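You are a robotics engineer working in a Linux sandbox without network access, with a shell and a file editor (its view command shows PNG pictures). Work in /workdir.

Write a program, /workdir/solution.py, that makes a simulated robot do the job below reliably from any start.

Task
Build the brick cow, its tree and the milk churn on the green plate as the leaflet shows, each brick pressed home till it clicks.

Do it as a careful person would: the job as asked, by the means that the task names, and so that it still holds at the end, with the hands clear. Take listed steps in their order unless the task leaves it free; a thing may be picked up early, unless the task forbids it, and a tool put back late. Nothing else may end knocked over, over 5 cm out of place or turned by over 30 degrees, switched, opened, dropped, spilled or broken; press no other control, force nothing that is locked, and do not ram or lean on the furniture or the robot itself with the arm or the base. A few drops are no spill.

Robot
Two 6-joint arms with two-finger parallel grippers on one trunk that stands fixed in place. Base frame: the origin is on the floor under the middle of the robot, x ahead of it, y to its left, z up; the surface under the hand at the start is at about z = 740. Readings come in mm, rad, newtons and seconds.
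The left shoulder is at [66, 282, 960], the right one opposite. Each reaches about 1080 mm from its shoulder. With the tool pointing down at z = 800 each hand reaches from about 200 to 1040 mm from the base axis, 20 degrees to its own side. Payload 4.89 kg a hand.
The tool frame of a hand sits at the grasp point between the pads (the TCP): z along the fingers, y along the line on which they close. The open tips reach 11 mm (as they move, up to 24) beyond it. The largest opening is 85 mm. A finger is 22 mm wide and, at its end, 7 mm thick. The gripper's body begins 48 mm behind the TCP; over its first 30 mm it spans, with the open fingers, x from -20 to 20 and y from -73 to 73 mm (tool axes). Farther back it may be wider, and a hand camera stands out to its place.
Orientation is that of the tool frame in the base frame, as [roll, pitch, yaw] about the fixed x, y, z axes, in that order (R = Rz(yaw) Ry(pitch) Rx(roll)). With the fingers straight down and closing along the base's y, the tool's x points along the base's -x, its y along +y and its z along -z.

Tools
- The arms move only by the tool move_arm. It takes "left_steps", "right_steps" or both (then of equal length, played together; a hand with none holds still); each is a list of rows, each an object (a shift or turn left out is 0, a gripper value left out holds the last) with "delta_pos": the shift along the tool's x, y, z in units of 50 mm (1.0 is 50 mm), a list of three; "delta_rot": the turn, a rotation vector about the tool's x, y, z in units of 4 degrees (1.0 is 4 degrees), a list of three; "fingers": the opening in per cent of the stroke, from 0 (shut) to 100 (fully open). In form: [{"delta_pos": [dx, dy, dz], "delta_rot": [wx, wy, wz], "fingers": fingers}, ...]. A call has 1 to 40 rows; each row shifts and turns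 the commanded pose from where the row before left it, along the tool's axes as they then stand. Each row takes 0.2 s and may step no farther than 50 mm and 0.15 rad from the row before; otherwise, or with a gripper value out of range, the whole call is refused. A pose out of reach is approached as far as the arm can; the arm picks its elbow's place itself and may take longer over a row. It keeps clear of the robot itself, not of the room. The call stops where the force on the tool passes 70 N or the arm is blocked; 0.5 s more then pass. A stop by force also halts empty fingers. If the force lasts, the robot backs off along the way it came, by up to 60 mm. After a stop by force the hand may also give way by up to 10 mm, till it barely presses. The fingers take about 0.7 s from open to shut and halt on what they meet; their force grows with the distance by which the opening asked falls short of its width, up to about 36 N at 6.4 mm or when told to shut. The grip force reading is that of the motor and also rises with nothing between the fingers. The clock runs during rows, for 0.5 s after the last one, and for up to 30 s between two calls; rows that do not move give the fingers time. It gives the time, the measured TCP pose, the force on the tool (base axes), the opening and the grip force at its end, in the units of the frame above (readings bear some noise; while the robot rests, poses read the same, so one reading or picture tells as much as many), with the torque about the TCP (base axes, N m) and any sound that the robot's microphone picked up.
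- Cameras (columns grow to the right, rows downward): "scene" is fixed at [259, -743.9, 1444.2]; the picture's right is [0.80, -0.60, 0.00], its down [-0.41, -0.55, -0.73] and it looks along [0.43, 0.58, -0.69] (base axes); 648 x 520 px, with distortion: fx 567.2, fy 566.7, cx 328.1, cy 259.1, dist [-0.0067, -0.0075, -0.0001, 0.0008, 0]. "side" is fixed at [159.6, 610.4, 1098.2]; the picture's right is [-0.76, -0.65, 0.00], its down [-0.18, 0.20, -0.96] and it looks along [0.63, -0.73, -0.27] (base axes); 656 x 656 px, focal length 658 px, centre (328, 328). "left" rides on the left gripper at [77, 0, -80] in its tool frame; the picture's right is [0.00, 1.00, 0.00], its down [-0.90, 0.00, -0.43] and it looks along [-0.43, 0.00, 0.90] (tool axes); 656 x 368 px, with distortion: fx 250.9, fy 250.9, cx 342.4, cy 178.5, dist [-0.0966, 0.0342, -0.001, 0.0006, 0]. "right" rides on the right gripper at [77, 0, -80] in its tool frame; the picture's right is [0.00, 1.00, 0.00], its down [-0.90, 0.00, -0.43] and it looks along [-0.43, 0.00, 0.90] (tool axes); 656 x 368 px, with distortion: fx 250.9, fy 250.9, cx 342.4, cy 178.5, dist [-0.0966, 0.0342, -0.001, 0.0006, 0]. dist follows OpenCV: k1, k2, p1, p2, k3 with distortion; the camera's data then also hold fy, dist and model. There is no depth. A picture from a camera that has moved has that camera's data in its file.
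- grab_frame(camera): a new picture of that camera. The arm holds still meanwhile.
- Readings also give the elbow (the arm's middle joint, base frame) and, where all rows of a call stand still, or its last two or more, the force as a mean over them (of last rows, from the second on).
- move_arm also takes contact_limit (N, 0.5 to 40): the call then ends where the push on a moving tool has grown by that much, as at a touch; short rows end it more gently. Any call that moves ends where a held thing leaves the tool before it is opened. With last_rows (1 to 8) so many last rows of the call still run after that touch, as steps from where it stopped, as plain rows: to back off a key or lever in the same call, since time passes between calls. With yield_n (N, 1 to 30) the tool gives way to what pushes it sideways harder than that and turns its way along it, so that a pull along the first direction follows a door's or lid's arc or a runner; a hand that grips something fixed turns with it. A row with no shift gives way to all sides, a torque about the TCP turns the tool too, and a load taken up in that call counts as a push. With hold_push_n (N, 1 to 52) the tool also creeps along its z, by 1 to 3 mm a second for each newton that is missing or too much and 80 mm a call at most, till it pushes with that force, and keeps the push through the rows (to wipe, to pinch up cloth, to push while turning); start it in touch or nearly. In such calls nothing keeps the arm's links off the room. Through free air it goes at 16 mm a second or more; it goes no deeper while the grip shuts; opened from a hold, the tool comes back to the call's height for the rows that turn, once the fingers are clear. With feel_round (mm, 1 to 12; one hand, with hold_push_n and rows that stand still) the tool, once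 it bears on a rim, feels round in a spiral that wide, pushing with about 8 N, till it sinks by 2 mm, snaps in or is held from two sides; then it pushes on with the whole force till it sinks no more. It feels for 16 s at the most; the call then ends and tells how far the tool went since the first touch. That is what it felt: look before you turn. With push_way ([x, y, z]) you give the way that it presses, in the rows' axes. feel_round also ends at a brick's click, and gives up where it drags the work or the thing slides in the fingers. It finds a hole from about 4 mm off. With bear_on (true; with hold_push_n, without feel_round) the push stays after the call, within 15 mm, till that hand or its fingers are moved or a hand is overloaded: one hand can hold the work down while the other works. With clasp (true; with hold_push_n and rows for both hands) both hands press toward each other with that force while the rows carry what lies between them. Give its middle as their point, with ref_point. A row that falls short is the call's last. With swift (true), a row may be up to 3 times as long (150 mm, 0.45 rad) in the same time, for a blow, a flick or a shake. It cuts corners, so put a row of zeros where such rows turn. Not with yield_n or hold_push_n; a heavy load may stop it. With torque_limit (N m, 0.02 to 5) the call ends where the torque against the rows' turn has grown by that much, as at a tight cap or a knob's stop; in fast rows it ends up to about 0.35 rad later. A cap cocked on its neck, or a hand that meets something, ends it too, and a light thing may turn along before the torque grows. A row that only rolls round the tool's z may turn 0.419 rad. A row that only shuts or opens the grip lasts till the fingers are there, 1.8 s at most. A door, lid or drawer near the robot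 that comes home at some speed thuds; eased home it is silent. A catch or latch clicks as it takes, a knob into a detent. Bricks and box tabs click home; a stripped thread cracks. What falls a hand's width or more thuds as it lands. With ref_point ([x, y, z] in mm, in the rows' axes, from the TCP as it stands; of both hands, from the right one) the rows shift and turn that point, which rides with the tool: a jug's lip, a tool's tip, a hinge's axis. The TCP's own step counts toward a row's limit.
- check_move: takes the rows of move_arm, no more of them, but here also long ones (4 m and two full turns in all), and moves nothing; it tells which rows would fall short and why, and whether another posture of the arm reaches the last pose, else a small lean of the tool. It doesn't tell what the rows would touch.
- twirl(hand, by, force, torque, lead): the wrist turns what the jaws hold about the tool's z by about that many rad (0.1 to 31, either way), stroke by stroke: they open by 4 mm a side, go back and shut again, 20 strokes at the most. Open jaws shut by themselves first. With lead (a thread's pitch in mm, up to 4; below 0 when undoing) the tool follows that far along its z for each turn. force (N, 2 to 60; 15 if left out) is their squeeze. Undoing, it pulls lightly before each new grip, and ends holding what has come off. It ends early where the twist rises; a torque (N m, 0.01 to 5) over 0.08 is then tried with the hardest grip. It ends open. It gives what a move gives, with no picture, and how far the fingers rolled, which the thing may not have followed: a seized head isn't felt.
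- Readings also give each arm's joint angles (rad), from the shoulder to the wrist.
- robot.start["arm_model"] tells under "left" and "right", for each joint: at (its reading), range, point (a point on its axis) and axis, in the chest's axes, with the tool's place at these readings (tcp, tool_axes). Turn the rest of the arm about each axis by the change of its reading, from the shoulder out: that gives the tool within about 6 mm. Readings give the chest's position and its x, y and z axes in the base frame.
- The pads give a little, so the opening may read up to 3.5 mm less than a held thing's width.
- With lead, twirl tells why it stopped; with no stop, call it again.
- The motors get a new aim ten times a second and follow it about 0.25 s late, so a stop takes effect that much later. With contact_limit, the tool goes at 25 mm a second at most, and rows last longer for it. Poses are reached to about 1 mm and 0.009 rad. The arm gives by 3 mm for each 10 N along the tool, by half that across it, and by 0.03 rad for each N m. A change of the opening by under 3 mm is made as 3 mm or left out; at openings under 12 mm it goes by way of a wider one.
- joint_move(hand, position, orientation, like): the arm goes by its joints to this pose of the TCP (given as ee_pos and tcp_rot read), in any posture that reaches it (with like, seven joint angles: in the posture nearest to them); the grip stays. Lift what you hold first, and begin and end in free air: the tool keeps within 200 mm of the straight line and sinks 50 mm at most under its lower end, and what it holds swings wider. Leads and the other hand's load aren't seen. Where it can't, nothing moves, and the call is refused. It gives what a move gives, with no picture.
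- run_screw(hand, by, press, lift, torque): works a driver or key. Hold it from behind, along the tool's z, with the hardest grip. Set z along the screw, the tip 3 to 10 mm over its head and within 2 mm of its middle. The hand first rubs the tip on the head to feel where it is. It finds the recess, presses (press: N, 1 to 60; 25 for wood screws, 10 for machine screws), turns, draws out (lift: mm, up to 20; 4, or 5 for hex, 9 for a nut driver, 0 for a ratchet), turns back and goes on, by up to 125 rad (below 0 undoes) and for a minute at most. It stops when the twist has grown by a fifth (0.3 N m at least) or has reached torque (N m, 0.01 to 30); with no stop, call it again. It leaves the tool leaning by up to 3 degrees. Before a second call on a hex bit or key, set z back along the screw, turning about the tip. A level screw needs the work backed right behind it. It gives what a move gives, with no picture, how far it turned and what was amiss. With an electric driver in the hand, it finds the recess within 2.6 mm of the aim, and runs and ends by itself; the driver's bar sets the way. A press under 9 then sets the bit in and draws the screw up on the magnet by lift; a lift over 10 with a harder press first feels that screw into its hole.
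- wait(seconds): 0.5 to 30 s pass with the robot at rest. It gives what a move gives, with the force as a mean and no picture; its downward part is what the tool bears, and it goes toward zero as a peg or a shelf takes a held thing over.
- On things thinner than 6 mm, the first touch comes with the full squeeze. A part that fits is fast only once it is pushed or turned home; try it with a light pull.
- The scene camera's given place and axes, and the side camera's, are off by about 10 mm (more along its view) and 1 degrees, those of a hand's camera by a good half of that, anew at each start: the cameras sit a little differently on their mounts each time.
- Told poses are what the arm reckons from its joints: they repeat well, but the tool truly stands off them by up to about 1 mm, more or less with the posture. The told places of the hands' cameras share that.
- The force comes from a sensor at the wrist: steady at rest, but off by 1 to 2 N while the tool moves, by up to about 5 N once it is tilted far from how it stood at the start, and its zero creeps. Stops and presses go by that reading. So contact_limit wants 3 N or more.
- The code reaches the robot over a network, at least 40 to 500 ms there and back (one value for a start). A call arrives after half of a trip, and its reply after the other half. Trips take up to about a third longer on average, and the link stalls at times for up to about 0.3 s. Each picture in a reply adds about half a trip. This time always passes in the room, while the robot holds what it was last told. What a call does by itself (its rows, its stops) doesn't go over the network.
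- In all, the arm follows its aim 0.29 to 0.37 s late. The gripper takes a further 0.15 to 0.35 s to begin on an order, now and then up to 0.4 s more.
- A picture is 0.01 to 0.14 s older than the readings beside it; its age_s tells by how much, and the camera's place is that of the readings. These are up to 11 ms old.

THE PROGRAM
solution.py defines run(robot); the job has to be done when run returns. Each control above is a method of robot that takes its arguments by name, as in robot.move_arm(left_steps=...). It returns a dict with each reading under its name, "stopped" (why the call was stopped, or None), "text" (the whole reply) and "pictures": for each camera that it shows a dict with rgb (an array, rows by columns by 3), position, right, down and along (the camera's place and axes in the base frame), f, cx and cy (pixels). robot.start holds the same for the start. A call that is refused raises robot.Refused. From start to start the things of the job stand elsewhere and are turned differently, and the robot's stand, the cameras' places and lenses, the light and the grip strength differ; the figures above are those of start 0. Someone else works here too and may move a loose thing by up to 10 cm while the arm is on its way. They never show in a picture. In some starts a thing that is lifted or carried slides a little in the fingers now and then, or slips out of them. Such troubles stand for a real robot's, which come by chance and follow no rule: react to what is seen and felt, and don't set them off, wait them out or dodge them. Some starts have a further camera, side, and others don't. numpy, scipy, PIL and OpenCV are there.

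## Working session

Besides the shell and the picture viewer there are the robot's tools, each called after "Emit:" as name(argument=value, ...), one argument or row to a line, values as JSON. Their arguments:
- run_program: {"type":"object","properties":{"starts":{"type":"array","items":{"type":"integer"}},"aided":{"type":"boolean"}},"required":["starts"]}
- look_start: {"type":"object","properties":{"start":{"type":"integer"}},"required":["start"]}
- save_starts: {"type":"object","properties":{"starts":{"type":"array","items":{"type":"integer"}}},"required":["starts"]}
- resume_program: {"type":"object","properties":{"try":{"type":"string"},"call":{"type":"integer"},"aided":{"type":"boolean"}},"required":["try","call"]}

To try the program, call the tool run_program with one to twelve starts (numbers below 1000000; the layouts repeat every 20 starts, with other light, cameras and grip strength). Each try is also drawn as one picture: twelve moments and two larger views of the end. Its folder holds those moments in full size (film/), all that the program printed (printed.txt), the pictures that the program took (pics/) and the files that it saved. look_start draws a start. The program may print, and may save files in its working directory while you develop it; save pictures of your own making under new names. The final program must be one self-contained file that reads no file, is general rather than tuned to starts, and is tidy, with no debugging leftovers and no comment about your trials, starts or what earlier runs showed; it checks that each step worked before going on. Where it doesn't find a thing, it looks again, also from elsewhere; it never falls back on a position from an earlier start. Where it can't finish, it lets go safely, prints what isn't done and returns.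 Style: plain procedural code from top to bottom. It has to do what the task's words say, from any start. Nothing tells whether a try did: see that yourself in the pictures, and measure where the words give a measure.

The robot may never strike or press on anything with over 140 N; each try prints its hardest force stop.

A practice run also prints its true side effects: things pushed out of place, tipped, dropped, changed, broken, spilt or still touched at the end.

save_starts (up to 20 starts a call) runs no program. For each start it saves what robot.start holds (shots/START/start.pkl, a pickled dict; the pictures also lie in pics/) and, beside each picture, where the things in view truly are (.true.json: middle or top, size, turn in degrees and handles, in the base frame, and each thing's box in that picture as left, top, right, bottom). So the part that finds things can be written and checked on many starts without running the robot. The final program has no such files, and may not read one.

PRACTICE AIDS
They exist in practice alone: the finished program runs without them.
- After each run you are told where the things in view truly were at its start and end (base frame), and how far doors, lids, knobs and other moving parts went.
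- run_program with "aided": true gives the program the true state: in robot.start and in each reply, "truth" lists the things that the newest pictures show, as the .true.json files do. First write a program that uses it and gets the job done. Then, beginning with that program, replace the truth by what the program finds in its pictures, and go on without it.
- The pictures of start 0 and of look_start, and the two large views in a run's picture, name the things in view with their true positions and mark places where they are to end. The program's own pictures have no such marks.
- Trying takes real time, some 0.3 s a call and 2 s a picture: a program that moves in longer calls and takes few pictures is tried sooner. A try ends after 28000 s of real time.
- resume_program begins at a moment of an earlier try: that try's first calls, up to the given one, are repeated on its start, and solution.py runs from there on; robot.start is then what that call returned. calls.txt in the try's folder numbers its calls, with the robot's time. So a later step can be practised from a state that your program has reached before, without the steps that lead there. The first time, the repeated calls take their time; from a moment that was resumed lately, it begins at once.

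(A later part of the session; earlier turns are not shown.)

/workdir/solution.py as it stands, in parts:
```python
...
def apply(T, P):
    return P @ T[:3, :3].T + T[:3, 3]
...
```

View /workdir/pics/leaf_a.png

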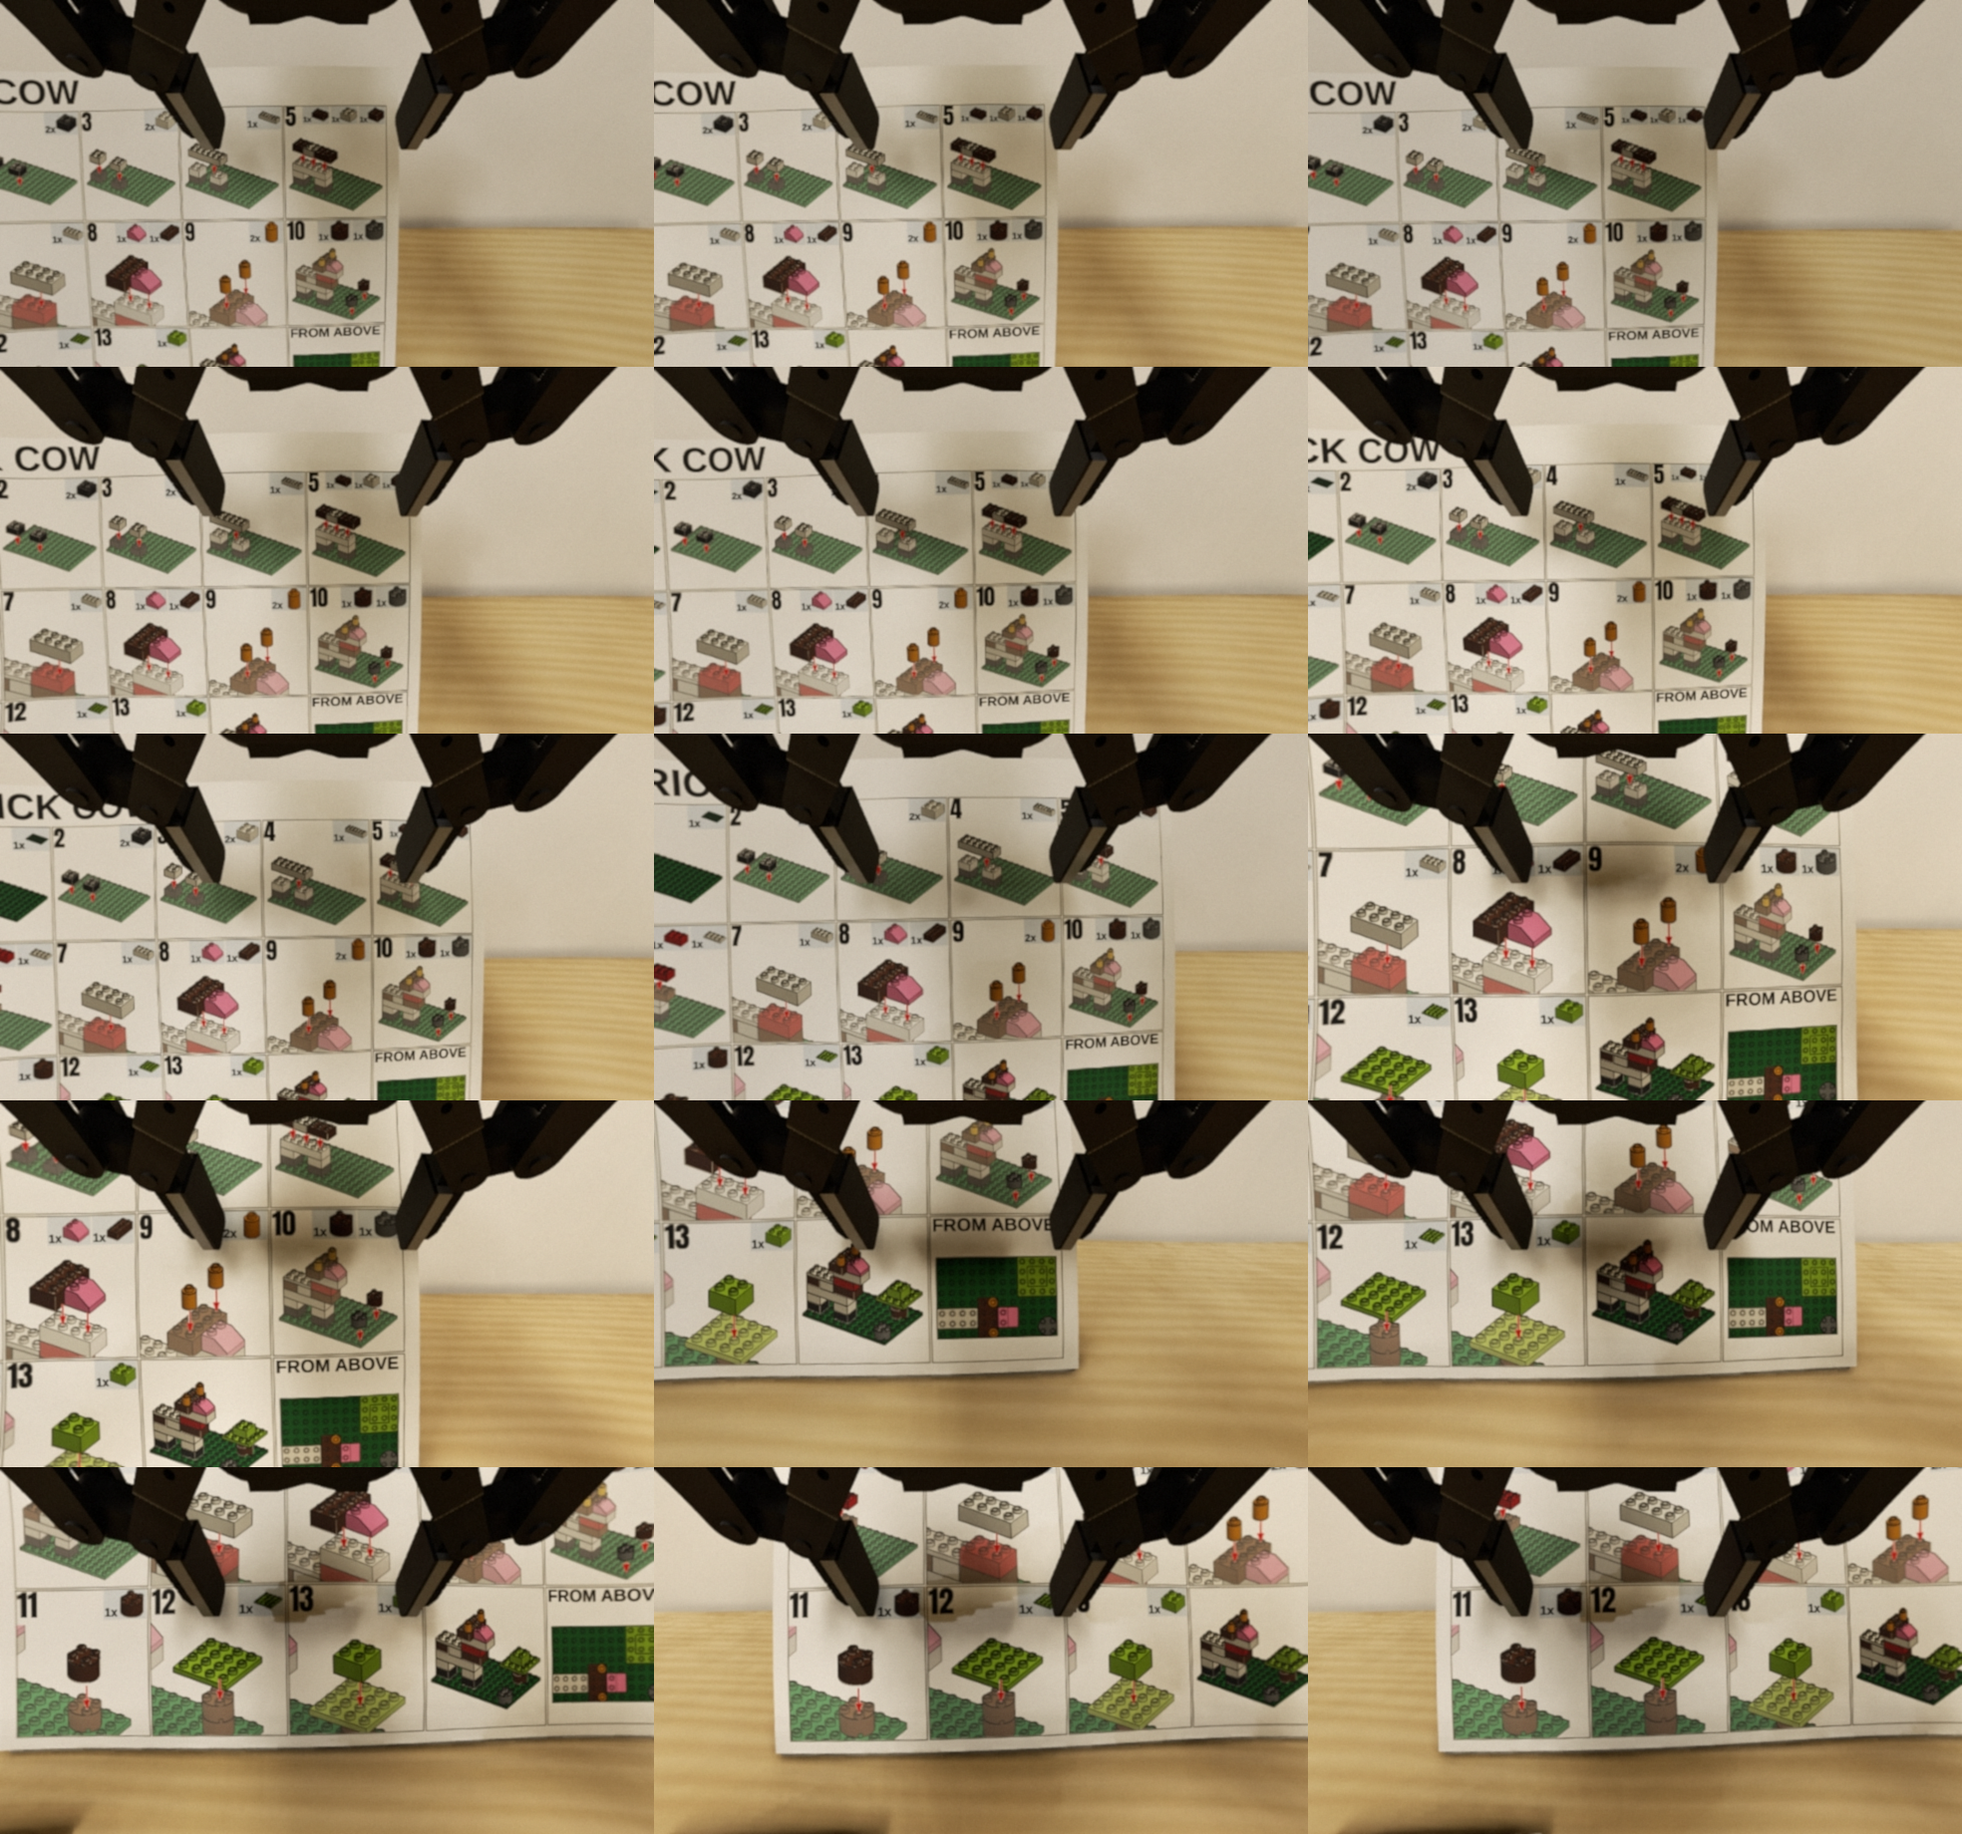

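View /workdir/pics/leaf_b.png

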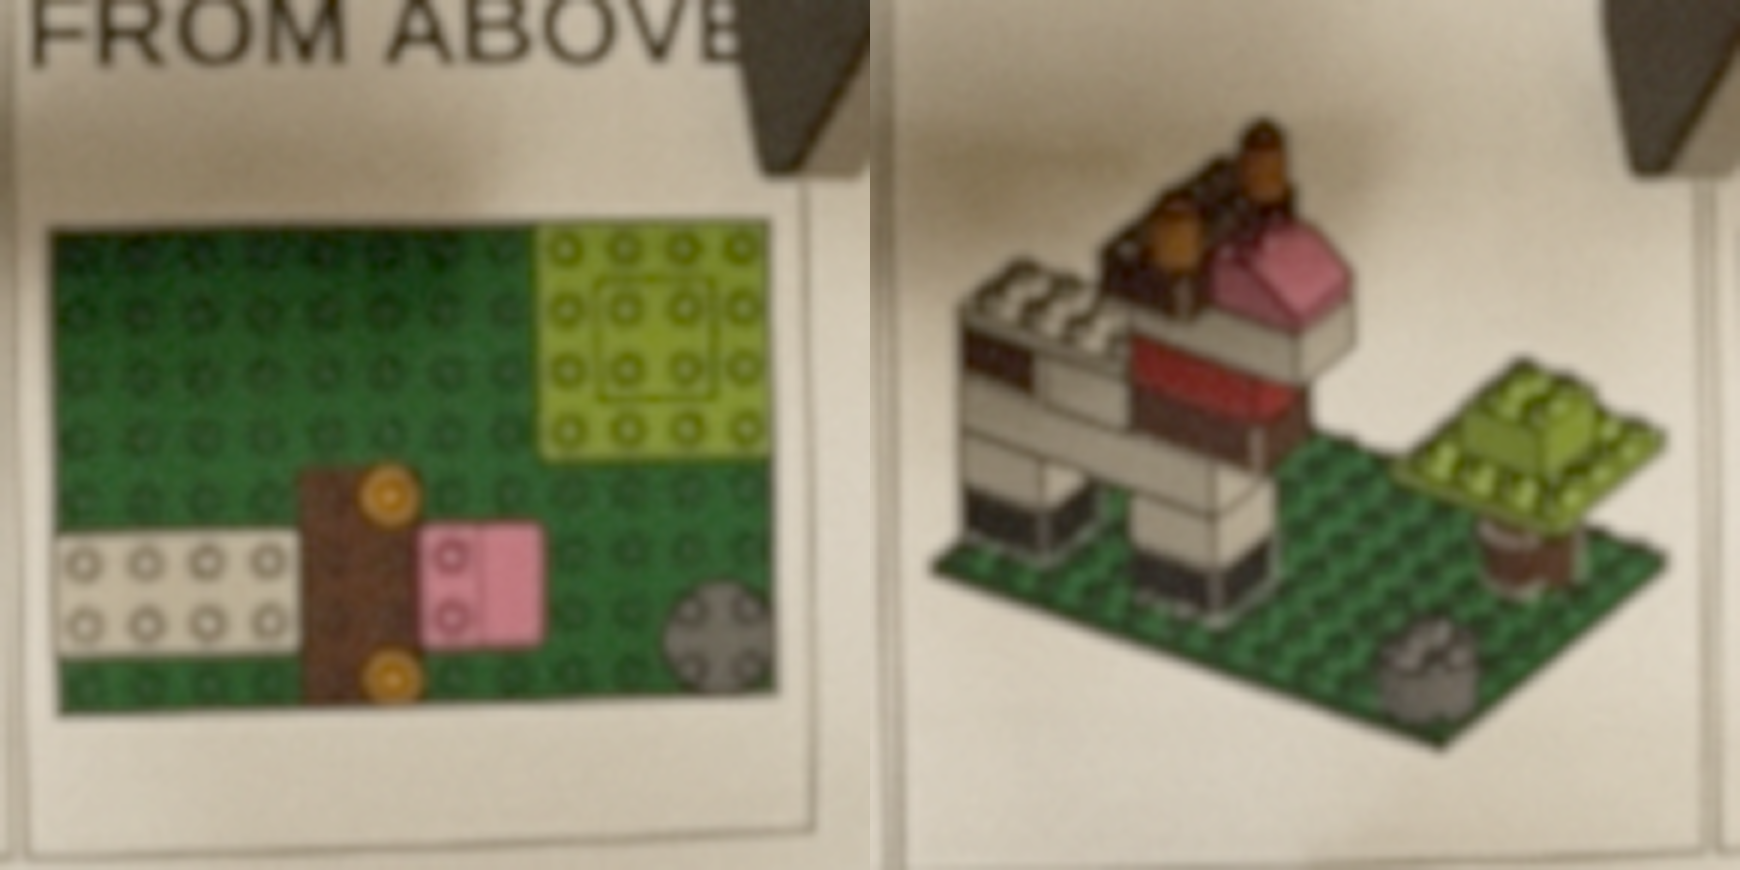

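```bash
cd /workdir && df -h . | tail -1 && python3 - <<'E'
import pickle,numpy as np
for k in (0,1,2,7,13,25,33):
    s=pickle.load(open(f'shots/{k}/start.pkl','rb'))
    print(k,s['chest position'],s['chest axes'][0],s['left_ee_pos'],s['right_ee_pos'],s['left_tcp_rot'],s['right_tcp_rot'])
print(s.keys())
print(s['arm_model']['left'])
print({k:v for k,v in s['pictures']['left'].items() if k!='rgb'})
E
head -20 runs/007_start0/calls.txt | cut -c1-200; cat runs/007_start0/pics/*right.json | tail -1 | cut -c1-600
```

```text
/dev/vda        252G  1.8G   80G   3% /
0 [-0.0, -0.0, 960.1] [1.0, -0.0004, 0.0] [601.5, 310.9, 984.5] [613.9, -237.2, 1083.2] [3.142, -0.002, -3.142] [3.142, 0.0, 3.141]
1 [-0.2, 0.2, 960.0] [1.0, 0.0, 0.0] [539.9, 150.7, 1036.4] [512.9, -339.4, 1059.7] [3.141, 0.0, 3.142] [3.14, 0.002, -3.142]
2 [0.0, 0.0, 959.9] [1.0, 0.0, 0.0] [525.7, 193.7, 995.2] [644.5, -436.7, 1058.7] [-3.142, 0.0, -3.142] [-3.141, 0.0, -3.142]
7 [0.1, 0.1, 960.2] [1.0, -0.0004, 0.0] [532.9, 174.3, 979.6] [688.8, -230.6, 1001.8] [3.141, 0.002, -3.141] [3.14, 0.0, 3.14]
13 [-0.1, -0.3, 960.0] [1.0, 0.0, 0.0] [642.4, 75.5, 1011.0] [498.9, -393.6, 1035.1] [3.142, 0.0, 3.142] [3.141, 0.0, -3.142]
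25 [-0.1, -0.1, 960.0] [1.0, -0.0004, 0.0] [717.6, 332.6, 993.4] [515.3, -218.2, 1070.9] [3.14, 0.002, 3.14] [3.14, -0.002, 3.142]
33 [0.0, 0.0, 959.9] [1.0, 0.0, 0.0] [547.5, 121.6, 1065.6] [623.9, -428.0, 1076.1] [-3.142, 0.0, 3.141] [3.142, 0.002, 3.141]
dict_keys(['stopped', 'text', 'clock', 'left_ee_pos', 'left_tcp_rot', 'left_wrist_force', 'left_torque', 'left_gripper_width', 'left_gripper_force', 'left_joint angles', 'left_elbow', 'right_ee_pos', 'right_tcp_rot', 'right_wrist_force', 'right_torque', 'right_gripper_width', 'right_gripper_force', 'right_joint angles', 'right_elbow', 'chest position', 'chest axes', 'pictures', 'arm_model'])
{'at': [0.31294, 0.16633, 0.0, 1.58773, 1.75318, 1.57097, 0.31241], 'range': [[-2.96706, 2.96706], [-1.65806, 1.95477], [0.0, 0.0], [0.03491, 2.86234], [-1.15192, 4.76475], [-2.96706, 2.96706], [-3.05433, 3.05433]], 'point': [[60.0, 420.0, 0.0], [17.5, 288.7, 0.0], [17.5, 288.7, 0.0], [124.8, 391.7, 419.1], [491.5, 273.0, 347.7], [452.4, 152.2, 347.7], [547.5, 121.4, 247.6]], 'axis': [[0.0, 0.0, -1.0], [0.3079, 0.9514, 0.0], [0.0, 0.0, 0.0], [0.3079, 0.9514, 0.0], [-0.3079, -0.9514, 0.0], [0.9514, -0.3079, -0.0008], [0.0007, -0.0005, 1.0]], 'slides': [False, False, False, False, False, False, False], 'tcp': [547.4, 121.5, 105.6], 'tool_axes': [[-1.0, 0.0005, 0.0007], [0.0005, 1.0, 0.0005], [-0.0007, 0.0005, -1.0]]}
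{'position': array([ 471. ,  121.3, 1145.1]), 'right': array([6.0e-04, 1.0e+00, 1.3e-03]), 'down': array([ 0.9029, -0.0012,  0.4298]), 'along': array([ 4.298e-01,  9.000e-04, -9.029e-01]), 'f': 250.9, 'cx': 342.4, 'cy': 178.5, 'fy': 250.9, 'dist': array([-0.0966,  0.0342, -0.001 ,  0.0006,  0.    ]), 'model': 'radial', 'age_s': 0.044}
1 1.6 s move_arm
2 5.1 s move_arm
3 9.3 s move_arm
4 11.1 s move_arm
5 14.6 s move_arm
6 16.4 s move_arm
7 19.4 s move_arm
8 21.2 s move_arm
9 23.7 s move_arm
10 25.5 s move_arm
11 27.9 s move_arm
12 29.7 s move_arm
13 31.8 s move_arm
14 33.6 s move_arm
15 35.8 s move_arm
16 37.0 s move_arm
17 39.4 s move_arm
18 39.5 s grab_frame
19 40.6 s move_arm
20 42.1 s move_arm
{"position": [536.1, -237.2, 1163.7], "right": [0.0001, 1.0, -0.0024], "down": [0.9023, 0.001, 0.4311], "along": [0.4311, -0.0022, -0.9023], "f": 250.9, "cx": 342.4, "cy": 178.5, "fy": 250.9, "dist": [-0.0966, 0.0342, -0.001, 0.0006, 0], "model": "radial", "age_s": 0.021}{"position": [628.9, -373.4, 894.9], "right": [0.7152, 0.6989, 0.0022], "down": [0.629, -0.6452, 0.4338], "along": [0.3046, -0.3089, -0.901], "f": 250.9, "cx": 342.4, "cy": 178.5, "fy": 250.9, "dist": [-0.0966, 0.0342, -0.001, 0.0006, 0], "model": "radial", "age_s": 0.049}{"position": [581.9, -206.6, 880.0], "right": [-0.557, 
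```

```bash
mkdir -p /workdir/src && cd /workdir && cat > dev/rec.py <<'E'

# ---------------------------------------------------------------- dev recorder
import pickle as _pickle, traceback as _tb, time as _time
_run = run
LOG = []
class _Rec:
    def __init__(s, robot):
        s.robot = robot; s.start = robot.start; s.Refused = robot.Refused
        LOG.append(('start', {}, s.slim(robot.start)))
    def slim(s, r):
        r = {k: v for k, v in r.items() if k != 'text'}
        r['pictures'] = {c: {k: v for k, v in p.items() if k != 'rgb'} for c, p in r.get('pictures', {}).items()}
        return r
    def __getattr__(s, name):
        def call(**kw):
            try:
                r = getattr(s.robot, name)(**kw)
            except s.Refused as e:
                LOG.append((name, kw, {'refused': str(e)})); raise
            LOG.append((name, kw, s.slim(r)))
            return r
        return call
def run(robot):
    t0 = _time.time()
    try:
        _run(_Rec(robot))
    except Exception:
        _tb.print_exc()
        print(_tb.format_exc()[-600:])
    _pickle.dump(LOG, open('log.pkl', 'wb'))
    open('trace.txt', 'w').write('\n'.join(TRACE))
    print('calls', len(LOG), 'real s', round(_time.time() - t0))
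E
cat > dev/gather.py <<'E'
import cv2
import numpy as np
from scipy.spatial.transform import Rotation
TRACE=[]
S={}
MOUNT = np.eye(4)
MOUNT[:3, :3] = np.array([[0, -0.9028, -0.4301], [1, 0, 0], [0, -0.4301, 0.9028]])
MOUNT[:3, 3] = [77, 0, -80]
SIDE={'left':1,'right':-1}
inv=np.linalg.inv
def frame(p=(0, 0, 0), R=np.eye(3)):
    T = np.eye(4); T[:3, :3] = R; T[:3, 3] = p
    return T
def flat(x, y, z, yaw=0.0):
    return frame((x, y, z), Rotation.from_euler('z', yaw).as_matrix())
def stance(x, y, z, yaw=0.0, tilt=0.0):
    return frame((x, y, z), Rotation.from_euler('yz', [np.pi - tilt, yaw]).as_matrix())
def wrap(a): return (a + np.pi) % (2 * np.pi) - np.pi
def heading(T): return np.arctan2(-T[0, 1], T[1, 1])
def arm_span(hand, T):
    wrist = T[:3, 3] - 242.2 * T[:3, 2] - [60, 420*SIDE[hand], 960]
    r = max(np.hypot(wrist[0], wrist[1]), 135)
    azimuth = np.arctan2(wrist[1], wrist[0]) + SIDE[hand] * np.arcsin(134 / r)
    normal = np.array([-np.sin(azimuth), np.cos(azimuth), 0])
    link = np.cross(T[:3, 2], normal)
    joint = wrist - 100 * link / np.linalg.norm(link)
    return np.linalg.norm(joint - (joint @ normal) * normal), azimuth
def reachable(hand,T):
    d,az=arm_span(hand,T)
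    return 250<d<805 and abs(wrap(heading(T)-az))<2.8
def tool(hand):
    r = S['reply']
    return frame(r[hand + '_ee_pos'], Rotation.from_euler('xyz', r[hand + '_tcp_rot']).as_matrix())
def rows_to(hand, start, goal, step):
    yaws = [az + wrap(heading(T) - az) for T in (start, goal) for az in [arm_span(hand, T)[1]]]
    leans = [Rotation.from_euler('z', -yaw) * Rotation.from_matrix(T[:3, :3]) for yaw, T in zip(yaws, (start, goal))]
    lean = (leans[0].inv() * leans[1]).as_rotvec()
    shift = goal[:3, 3] - start[:3, 3]
    n = int(max(1, np.ceil(np.linalg.norm(shift) / step), np.ceil(np.hypot(yaws[1] - yaws[0], np.linalg.norm(lean)) / 0.14)))
    turns = [Rotation.from_euler('z', yaws[0] + (yaws[1] - yaws[0]) * t) * leans[0] * Rotation.from_rotvec(lean * t) for t in np.linspace(0, 1, n + 1)]
    return [{'delta_pos': (a.inv().apply(shift) / n / 50).tolist(), 'delta_rot': ((a.inv() * b).as_rotvec(degrees=True) / 4).tolist()} for a, b in zip(turns, turns[1:])]
def move(hand,*goals,still=0,step=45):
    A=S['aim'].get(hand); A=tool(hand) if A is None else A
    rows=[]
    for g in goals: rows+=rows_to(hand,A,g,step); A=g
    rows+=[{}]*still
    for i in range(0,len(rows),40):
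        S['reply']=r=S['robot'].move_arm(**{hand+'_steps':rows[i:i+40]})
        if r['stopped']: print('STOP',r['stopped'])
    S['aim'][hand]=A if not r['stopped'] else None
def look(hand):
    S['reply']=S['robot'].grab_frame(camera=hand)
    return S['reply']['pictures'][hand]
def green(p):
    t=np.log(p['rgb'].astype(np.float32)+12)
    m=((t[...,0]-t[...,1]<-0.65)&(t[...,2]-t[...,1]<-0.4)).astype(np.uint8)
    m=cv2.morphologyEx(m,cv2.MORPH_OPEN,np.ones((5,5),np.uint8))
    n,lab,st,_=cv2.connectedComponentsWithStats(m)
    if n<2: return 0,None
    k=1+np.argmax(st[1:,4]); v,u=np.nonzero(lab==k)
    K=np.array([[p['f'],0,p['cx']],[0,p['f'],p['cy']],[0,0,1]])
    xy=cv2.undistortPoints(np.stack([u,v],1).astype(np.float32)[:,None],K,p['dist'])[:,0]
    d=xy[:,:1]*p['right']+xy[:,1:]*p['down']+p['along']
    P=p['position']+d*((747-p['position'][2])/d[:,2:])
    return len(u),P[:,:2]
def run(robot):
    S.update(robot=robot,reply=robot.start,aim={})
    park={h:stance(520,SIDE[h]*520,1000) for h in SIDE}
    move('left',park['left'])
    pts=[]
    for hand,ys in (('right',(-100,-350,-600)),('left',(150,400))):
        for j,y in enumerate(ys):
            rows=[(470,0),(590,0),(710,0),(830,0),(830,.4)]
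            for x,t in (rows if j%2==0 else rows[::-1]):
                move(hand,stance(x,y,930,0,t),still=2)
                n,P=green(look(hand))
                if n>4000: pts.append(P)
        move(hand,park[hand])
    (cx,cy),_,_=cv2.minAreaRect(np.vstack(pts).astype(np.float32))
    print('plate',cx,cy)
    for hand in ('right','left'):
        az=arm_span(hand,stance(cx,cy,850))[1]
        for yaw,tilt,dist in ((0,0,200),(1.1,0,170),(1.1,.4,190),(0,.4,170),(0,-.3,190),(-1.1,0,170),(-1.1,.4,190)):
            T=stance(0,0,0,az+yaw,tilt)
            T[:3,3]=[cx,cy,747]-(T@MOUNT@[0,-.2*dist,dist,1])[:3]
            while not reachable(hand,T): T[:2,3]-=5*np.array([np.cos(az),np.sin(az)])
            if S['aim'][hand][2,3]>950: move(hand,flat(0,0,60)@T)
            move(hand,T,still=2); look(hand)
        move(hand,flat(0,0,80)@T,park[hand])
E
cat dev/gather.py dev/rec.py > solution.py && python3 -c "
import solution as s,numpy as np
print(s.stance(0,0,0,0,.3).round(2), s.heading(s.stance(0,0,0,1,.3)))
print(s.arm_span('right',s.stance(830,-100,930)),s.arm_span('left',s.stance(830,150,930)),s.arm_span('left',s.stance(470,400,930,0,0)))
"
```

```text
[[-0.96  0.    0.3   0.  ]
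 [ 0.    1.    0.    0.  ]
 [-0.3   0.   -0.96  0.  ]
 [ 0.    0.    0.    1.  ]] 0.9999999999999999
(np.float64(753.5058177677513), np.float64(0.23246772887168218)) (np.float64(736.135399259066), np.float64(-0.17228333653383152)) (np.float64(357.73291713232095), np.float64(0.28379410920832787))
```

Emit:
run_program(
  starts=[1,2],
)

```text
start 1: the program ran to its end; ended at 102 s after 85 calls; force stops 0; side effects: none; picture: runs/009_start1/film.png
truly, at the start (base frame, mm): green base plate middle [757.0, -238.0, 745.0], turned -7.0 degrees; black two-by-two brick middle [842.0, 183.0, 752.0], turned 177.0 degrees; black two-by-two brick middle [734.0, -591.0, 752.0], turned -116.0 degrees; white two-by-two brick middle [608.0, -173.0, 752.0], turned 91.0 degrees; white two-by-two brick middle [547.0, 126.0, 752.0], turned -177.0 degrees; white two-by-six brick middle [687.0, 190.0, 752.0], turned -93.0 degrees; brown two-by-two brick middle [566.0, 208.0, 752.0], turned 122.0 degrees; white two-by-two brick middle [819.0, 81.0, 752.0], turned -118.0 degrees; brown two-by-three brick middle [541.0, -53.0, 752.0], turned -41.0 degrees; white two-by-four building plate middle [523.0, -156.0, 745.0], turned -87.0 degrees; red two-by-three brick middle [694.0, 42.0, 752.0], turned -20.0 degrees; white two-by-four brick middle [538.0, -470.0, 752.0], turned -89.0 degrees; brown two-by-four brick middle [615.0, 382.0, 752.0], turned -73.0 degrees; pink two-by-two sloped brick middle [516.0, -378.0, 752.0], turned -147.0 degrees; yellow round brick middle [717.0, -347.0, 752.0], turned 152.0 degrees; yellow round brick middle [683.0, -365.0, 752.0], turned 88.0 degrees
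truly, at the end (base frame, mm): green base plate middle [757.0, -238.0, 745.0], turned -7.0 degrees; black two-by-two brick middle [842.0, 183.0, 752.0], turned 177.0 degrees; black two-by-two brick middle [734.0, -591.0, 752.0], turned -116.0 degrees; white two-by-two brick middle [608.0, -173.0, 752.0], turned 91.0 degrees; white two-by-two brick middle [547.0, 126.0, 752.0], turned -177.0 degrees; white two-by-six brick middle [687.0, 190.0, 752.0], turned -93.0 degrees; brown two-by-two brick middle [566.0, 208.0, 752.0], turned 122.0 degrees; white two-by-two brick middle [819.0, 81.0, 752.0], turned -118.0 degrees; brown two-by-three brick middle [541.0, -53.0, 752.0], turned -41.0 degrees; white two-by-four building plate middle [523.0, -156.0, 745.0], turned -87.0 degrees; red two-by-three brick middle [694.0, 42.0, 752.0], turned -20.0 degrees; white two-by-four brick middle [538.0, -470.0, 752.0], turned -89.0 degrees; brown two-by-four brick middle [615.0, 382.0, 752.0], turned -73.0 degrees; pink two-by-two sloped brick middle [516.0, -378.0, 752.0], turned -147.0 degrees; yellow round brick middle [717.0, -347.0, 752.0], turned 152.0 degrees; yellow round brick middle [683.0, -365.0, 752.0], turned 88.0 degrees
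plate 758.9422607421875 -238.07318115234375
calls 86 real s 37

start 2: the program ran to its end; ended at 115 s after 85 calls; force stops 0; side effects: none; picture: runs/009_start2/film.png
truly, at the start (base frame, mm): green base plate middle [739.0, -240.0, 745.0], turned 5.0 degrees; black two-by-two brick middle [533.0, -205.0, 752.0], turned 116.0 degrees; black two-by-two brick middle [473.0, -107.0, 752.0], turned 135.0 degrees; white two-by-two brick middle [772.0, -89.0, 752.0], turned 75.0 degrees; white two-by-two brick middle [703.0, -8.0, 752.0], turned 46.0 degrees; white two-by-six brick middle [592.0, 134.0, 752.0], turned 64.0 degrees; brown two-by-two brick middle [650.0, 281.0, 752.0], turned -30.0 degrees; white two-by-two brick middle [501.0, 333.0, 752.0], turned -142.0 degrees; brown two-by-three brick middle [488.0, 50.0, 752.0], turned 133.0 degrees; white two-by-four building plate middle [572.0, -90.0, 745.0], turned 139.0 degrees; red two-by-three brick middle [670.0, -125.0, 752.0], turned 93.0 degrees; white two-by-four brick middle [577.0, -576.0, 752.0], turned 67.0 degrees; brown two-by-four brick middle [775.0, 191.0, 752.0], turned 127.0 degrees; pink two-by-two sloped brick middle [521.0, -280.0, 752.0], turned -26.0 degrees; yellow round brick middle [497.0, -366.0, 752.0], turned 156.0 degrees; yellow round brick middle [748.0, -612.0, 752.0], turned -85.0 degrees
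truly, at the end (base frame, mm): green base plate middle [739.0, -240.0, 745.0], turned 5.0 degrees; black two-by-two brick middle [533.0, -205.0, 752.0], turned 116.0 degrees; black two-by-two brick middle [473.0, -107.0, 752.0], turned 135.0 degrees; white two-by-two brick middle [772.0, -89.0, 752.0], turned 75.0 degrees; white two-by-two brick middle [703.0, -8.0, 752.0], turned 46.0 degrees; white two-by-six brick middle [592.0, 134.0, 752.0], turned 64.0 degrees; brown two-by-two brick middle [650.0, 281.0, 752.0], turned -30.0 degrees; white two-by-two brick middle [501.0, 333.0, 752.0], turned -142.0 degrees; brown two-by-three brick middle [488.0, 50.0, 752.0], turned 133.0 degrees; white two-by-four building plate middle [572.0, -90.0, 745.0], turned 139.0 degrees; red two-by-three brick middle [670.0, -125.0, 752.0], turned 93.0 degrees; white two-by-four brick middle [577.0, -576.0, 752.0], turned 67.0 degrees; brown two-by-four brick middle [775.0, 191.0, 752.0], turned 127.0 degrees; pink two-by-two sloped brick middle [521.0, -280.0, 752.0], turned -26.0 degrees; yellow round brick middle [497.0, -366.0, 752.0], turned 156.0 degrees; yellow round brick middle [748.0, -612.0, 752.0], turned -85.0 degrees
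plate 732.77685546875 -246.3765411376953
calls 86 real s 40
```

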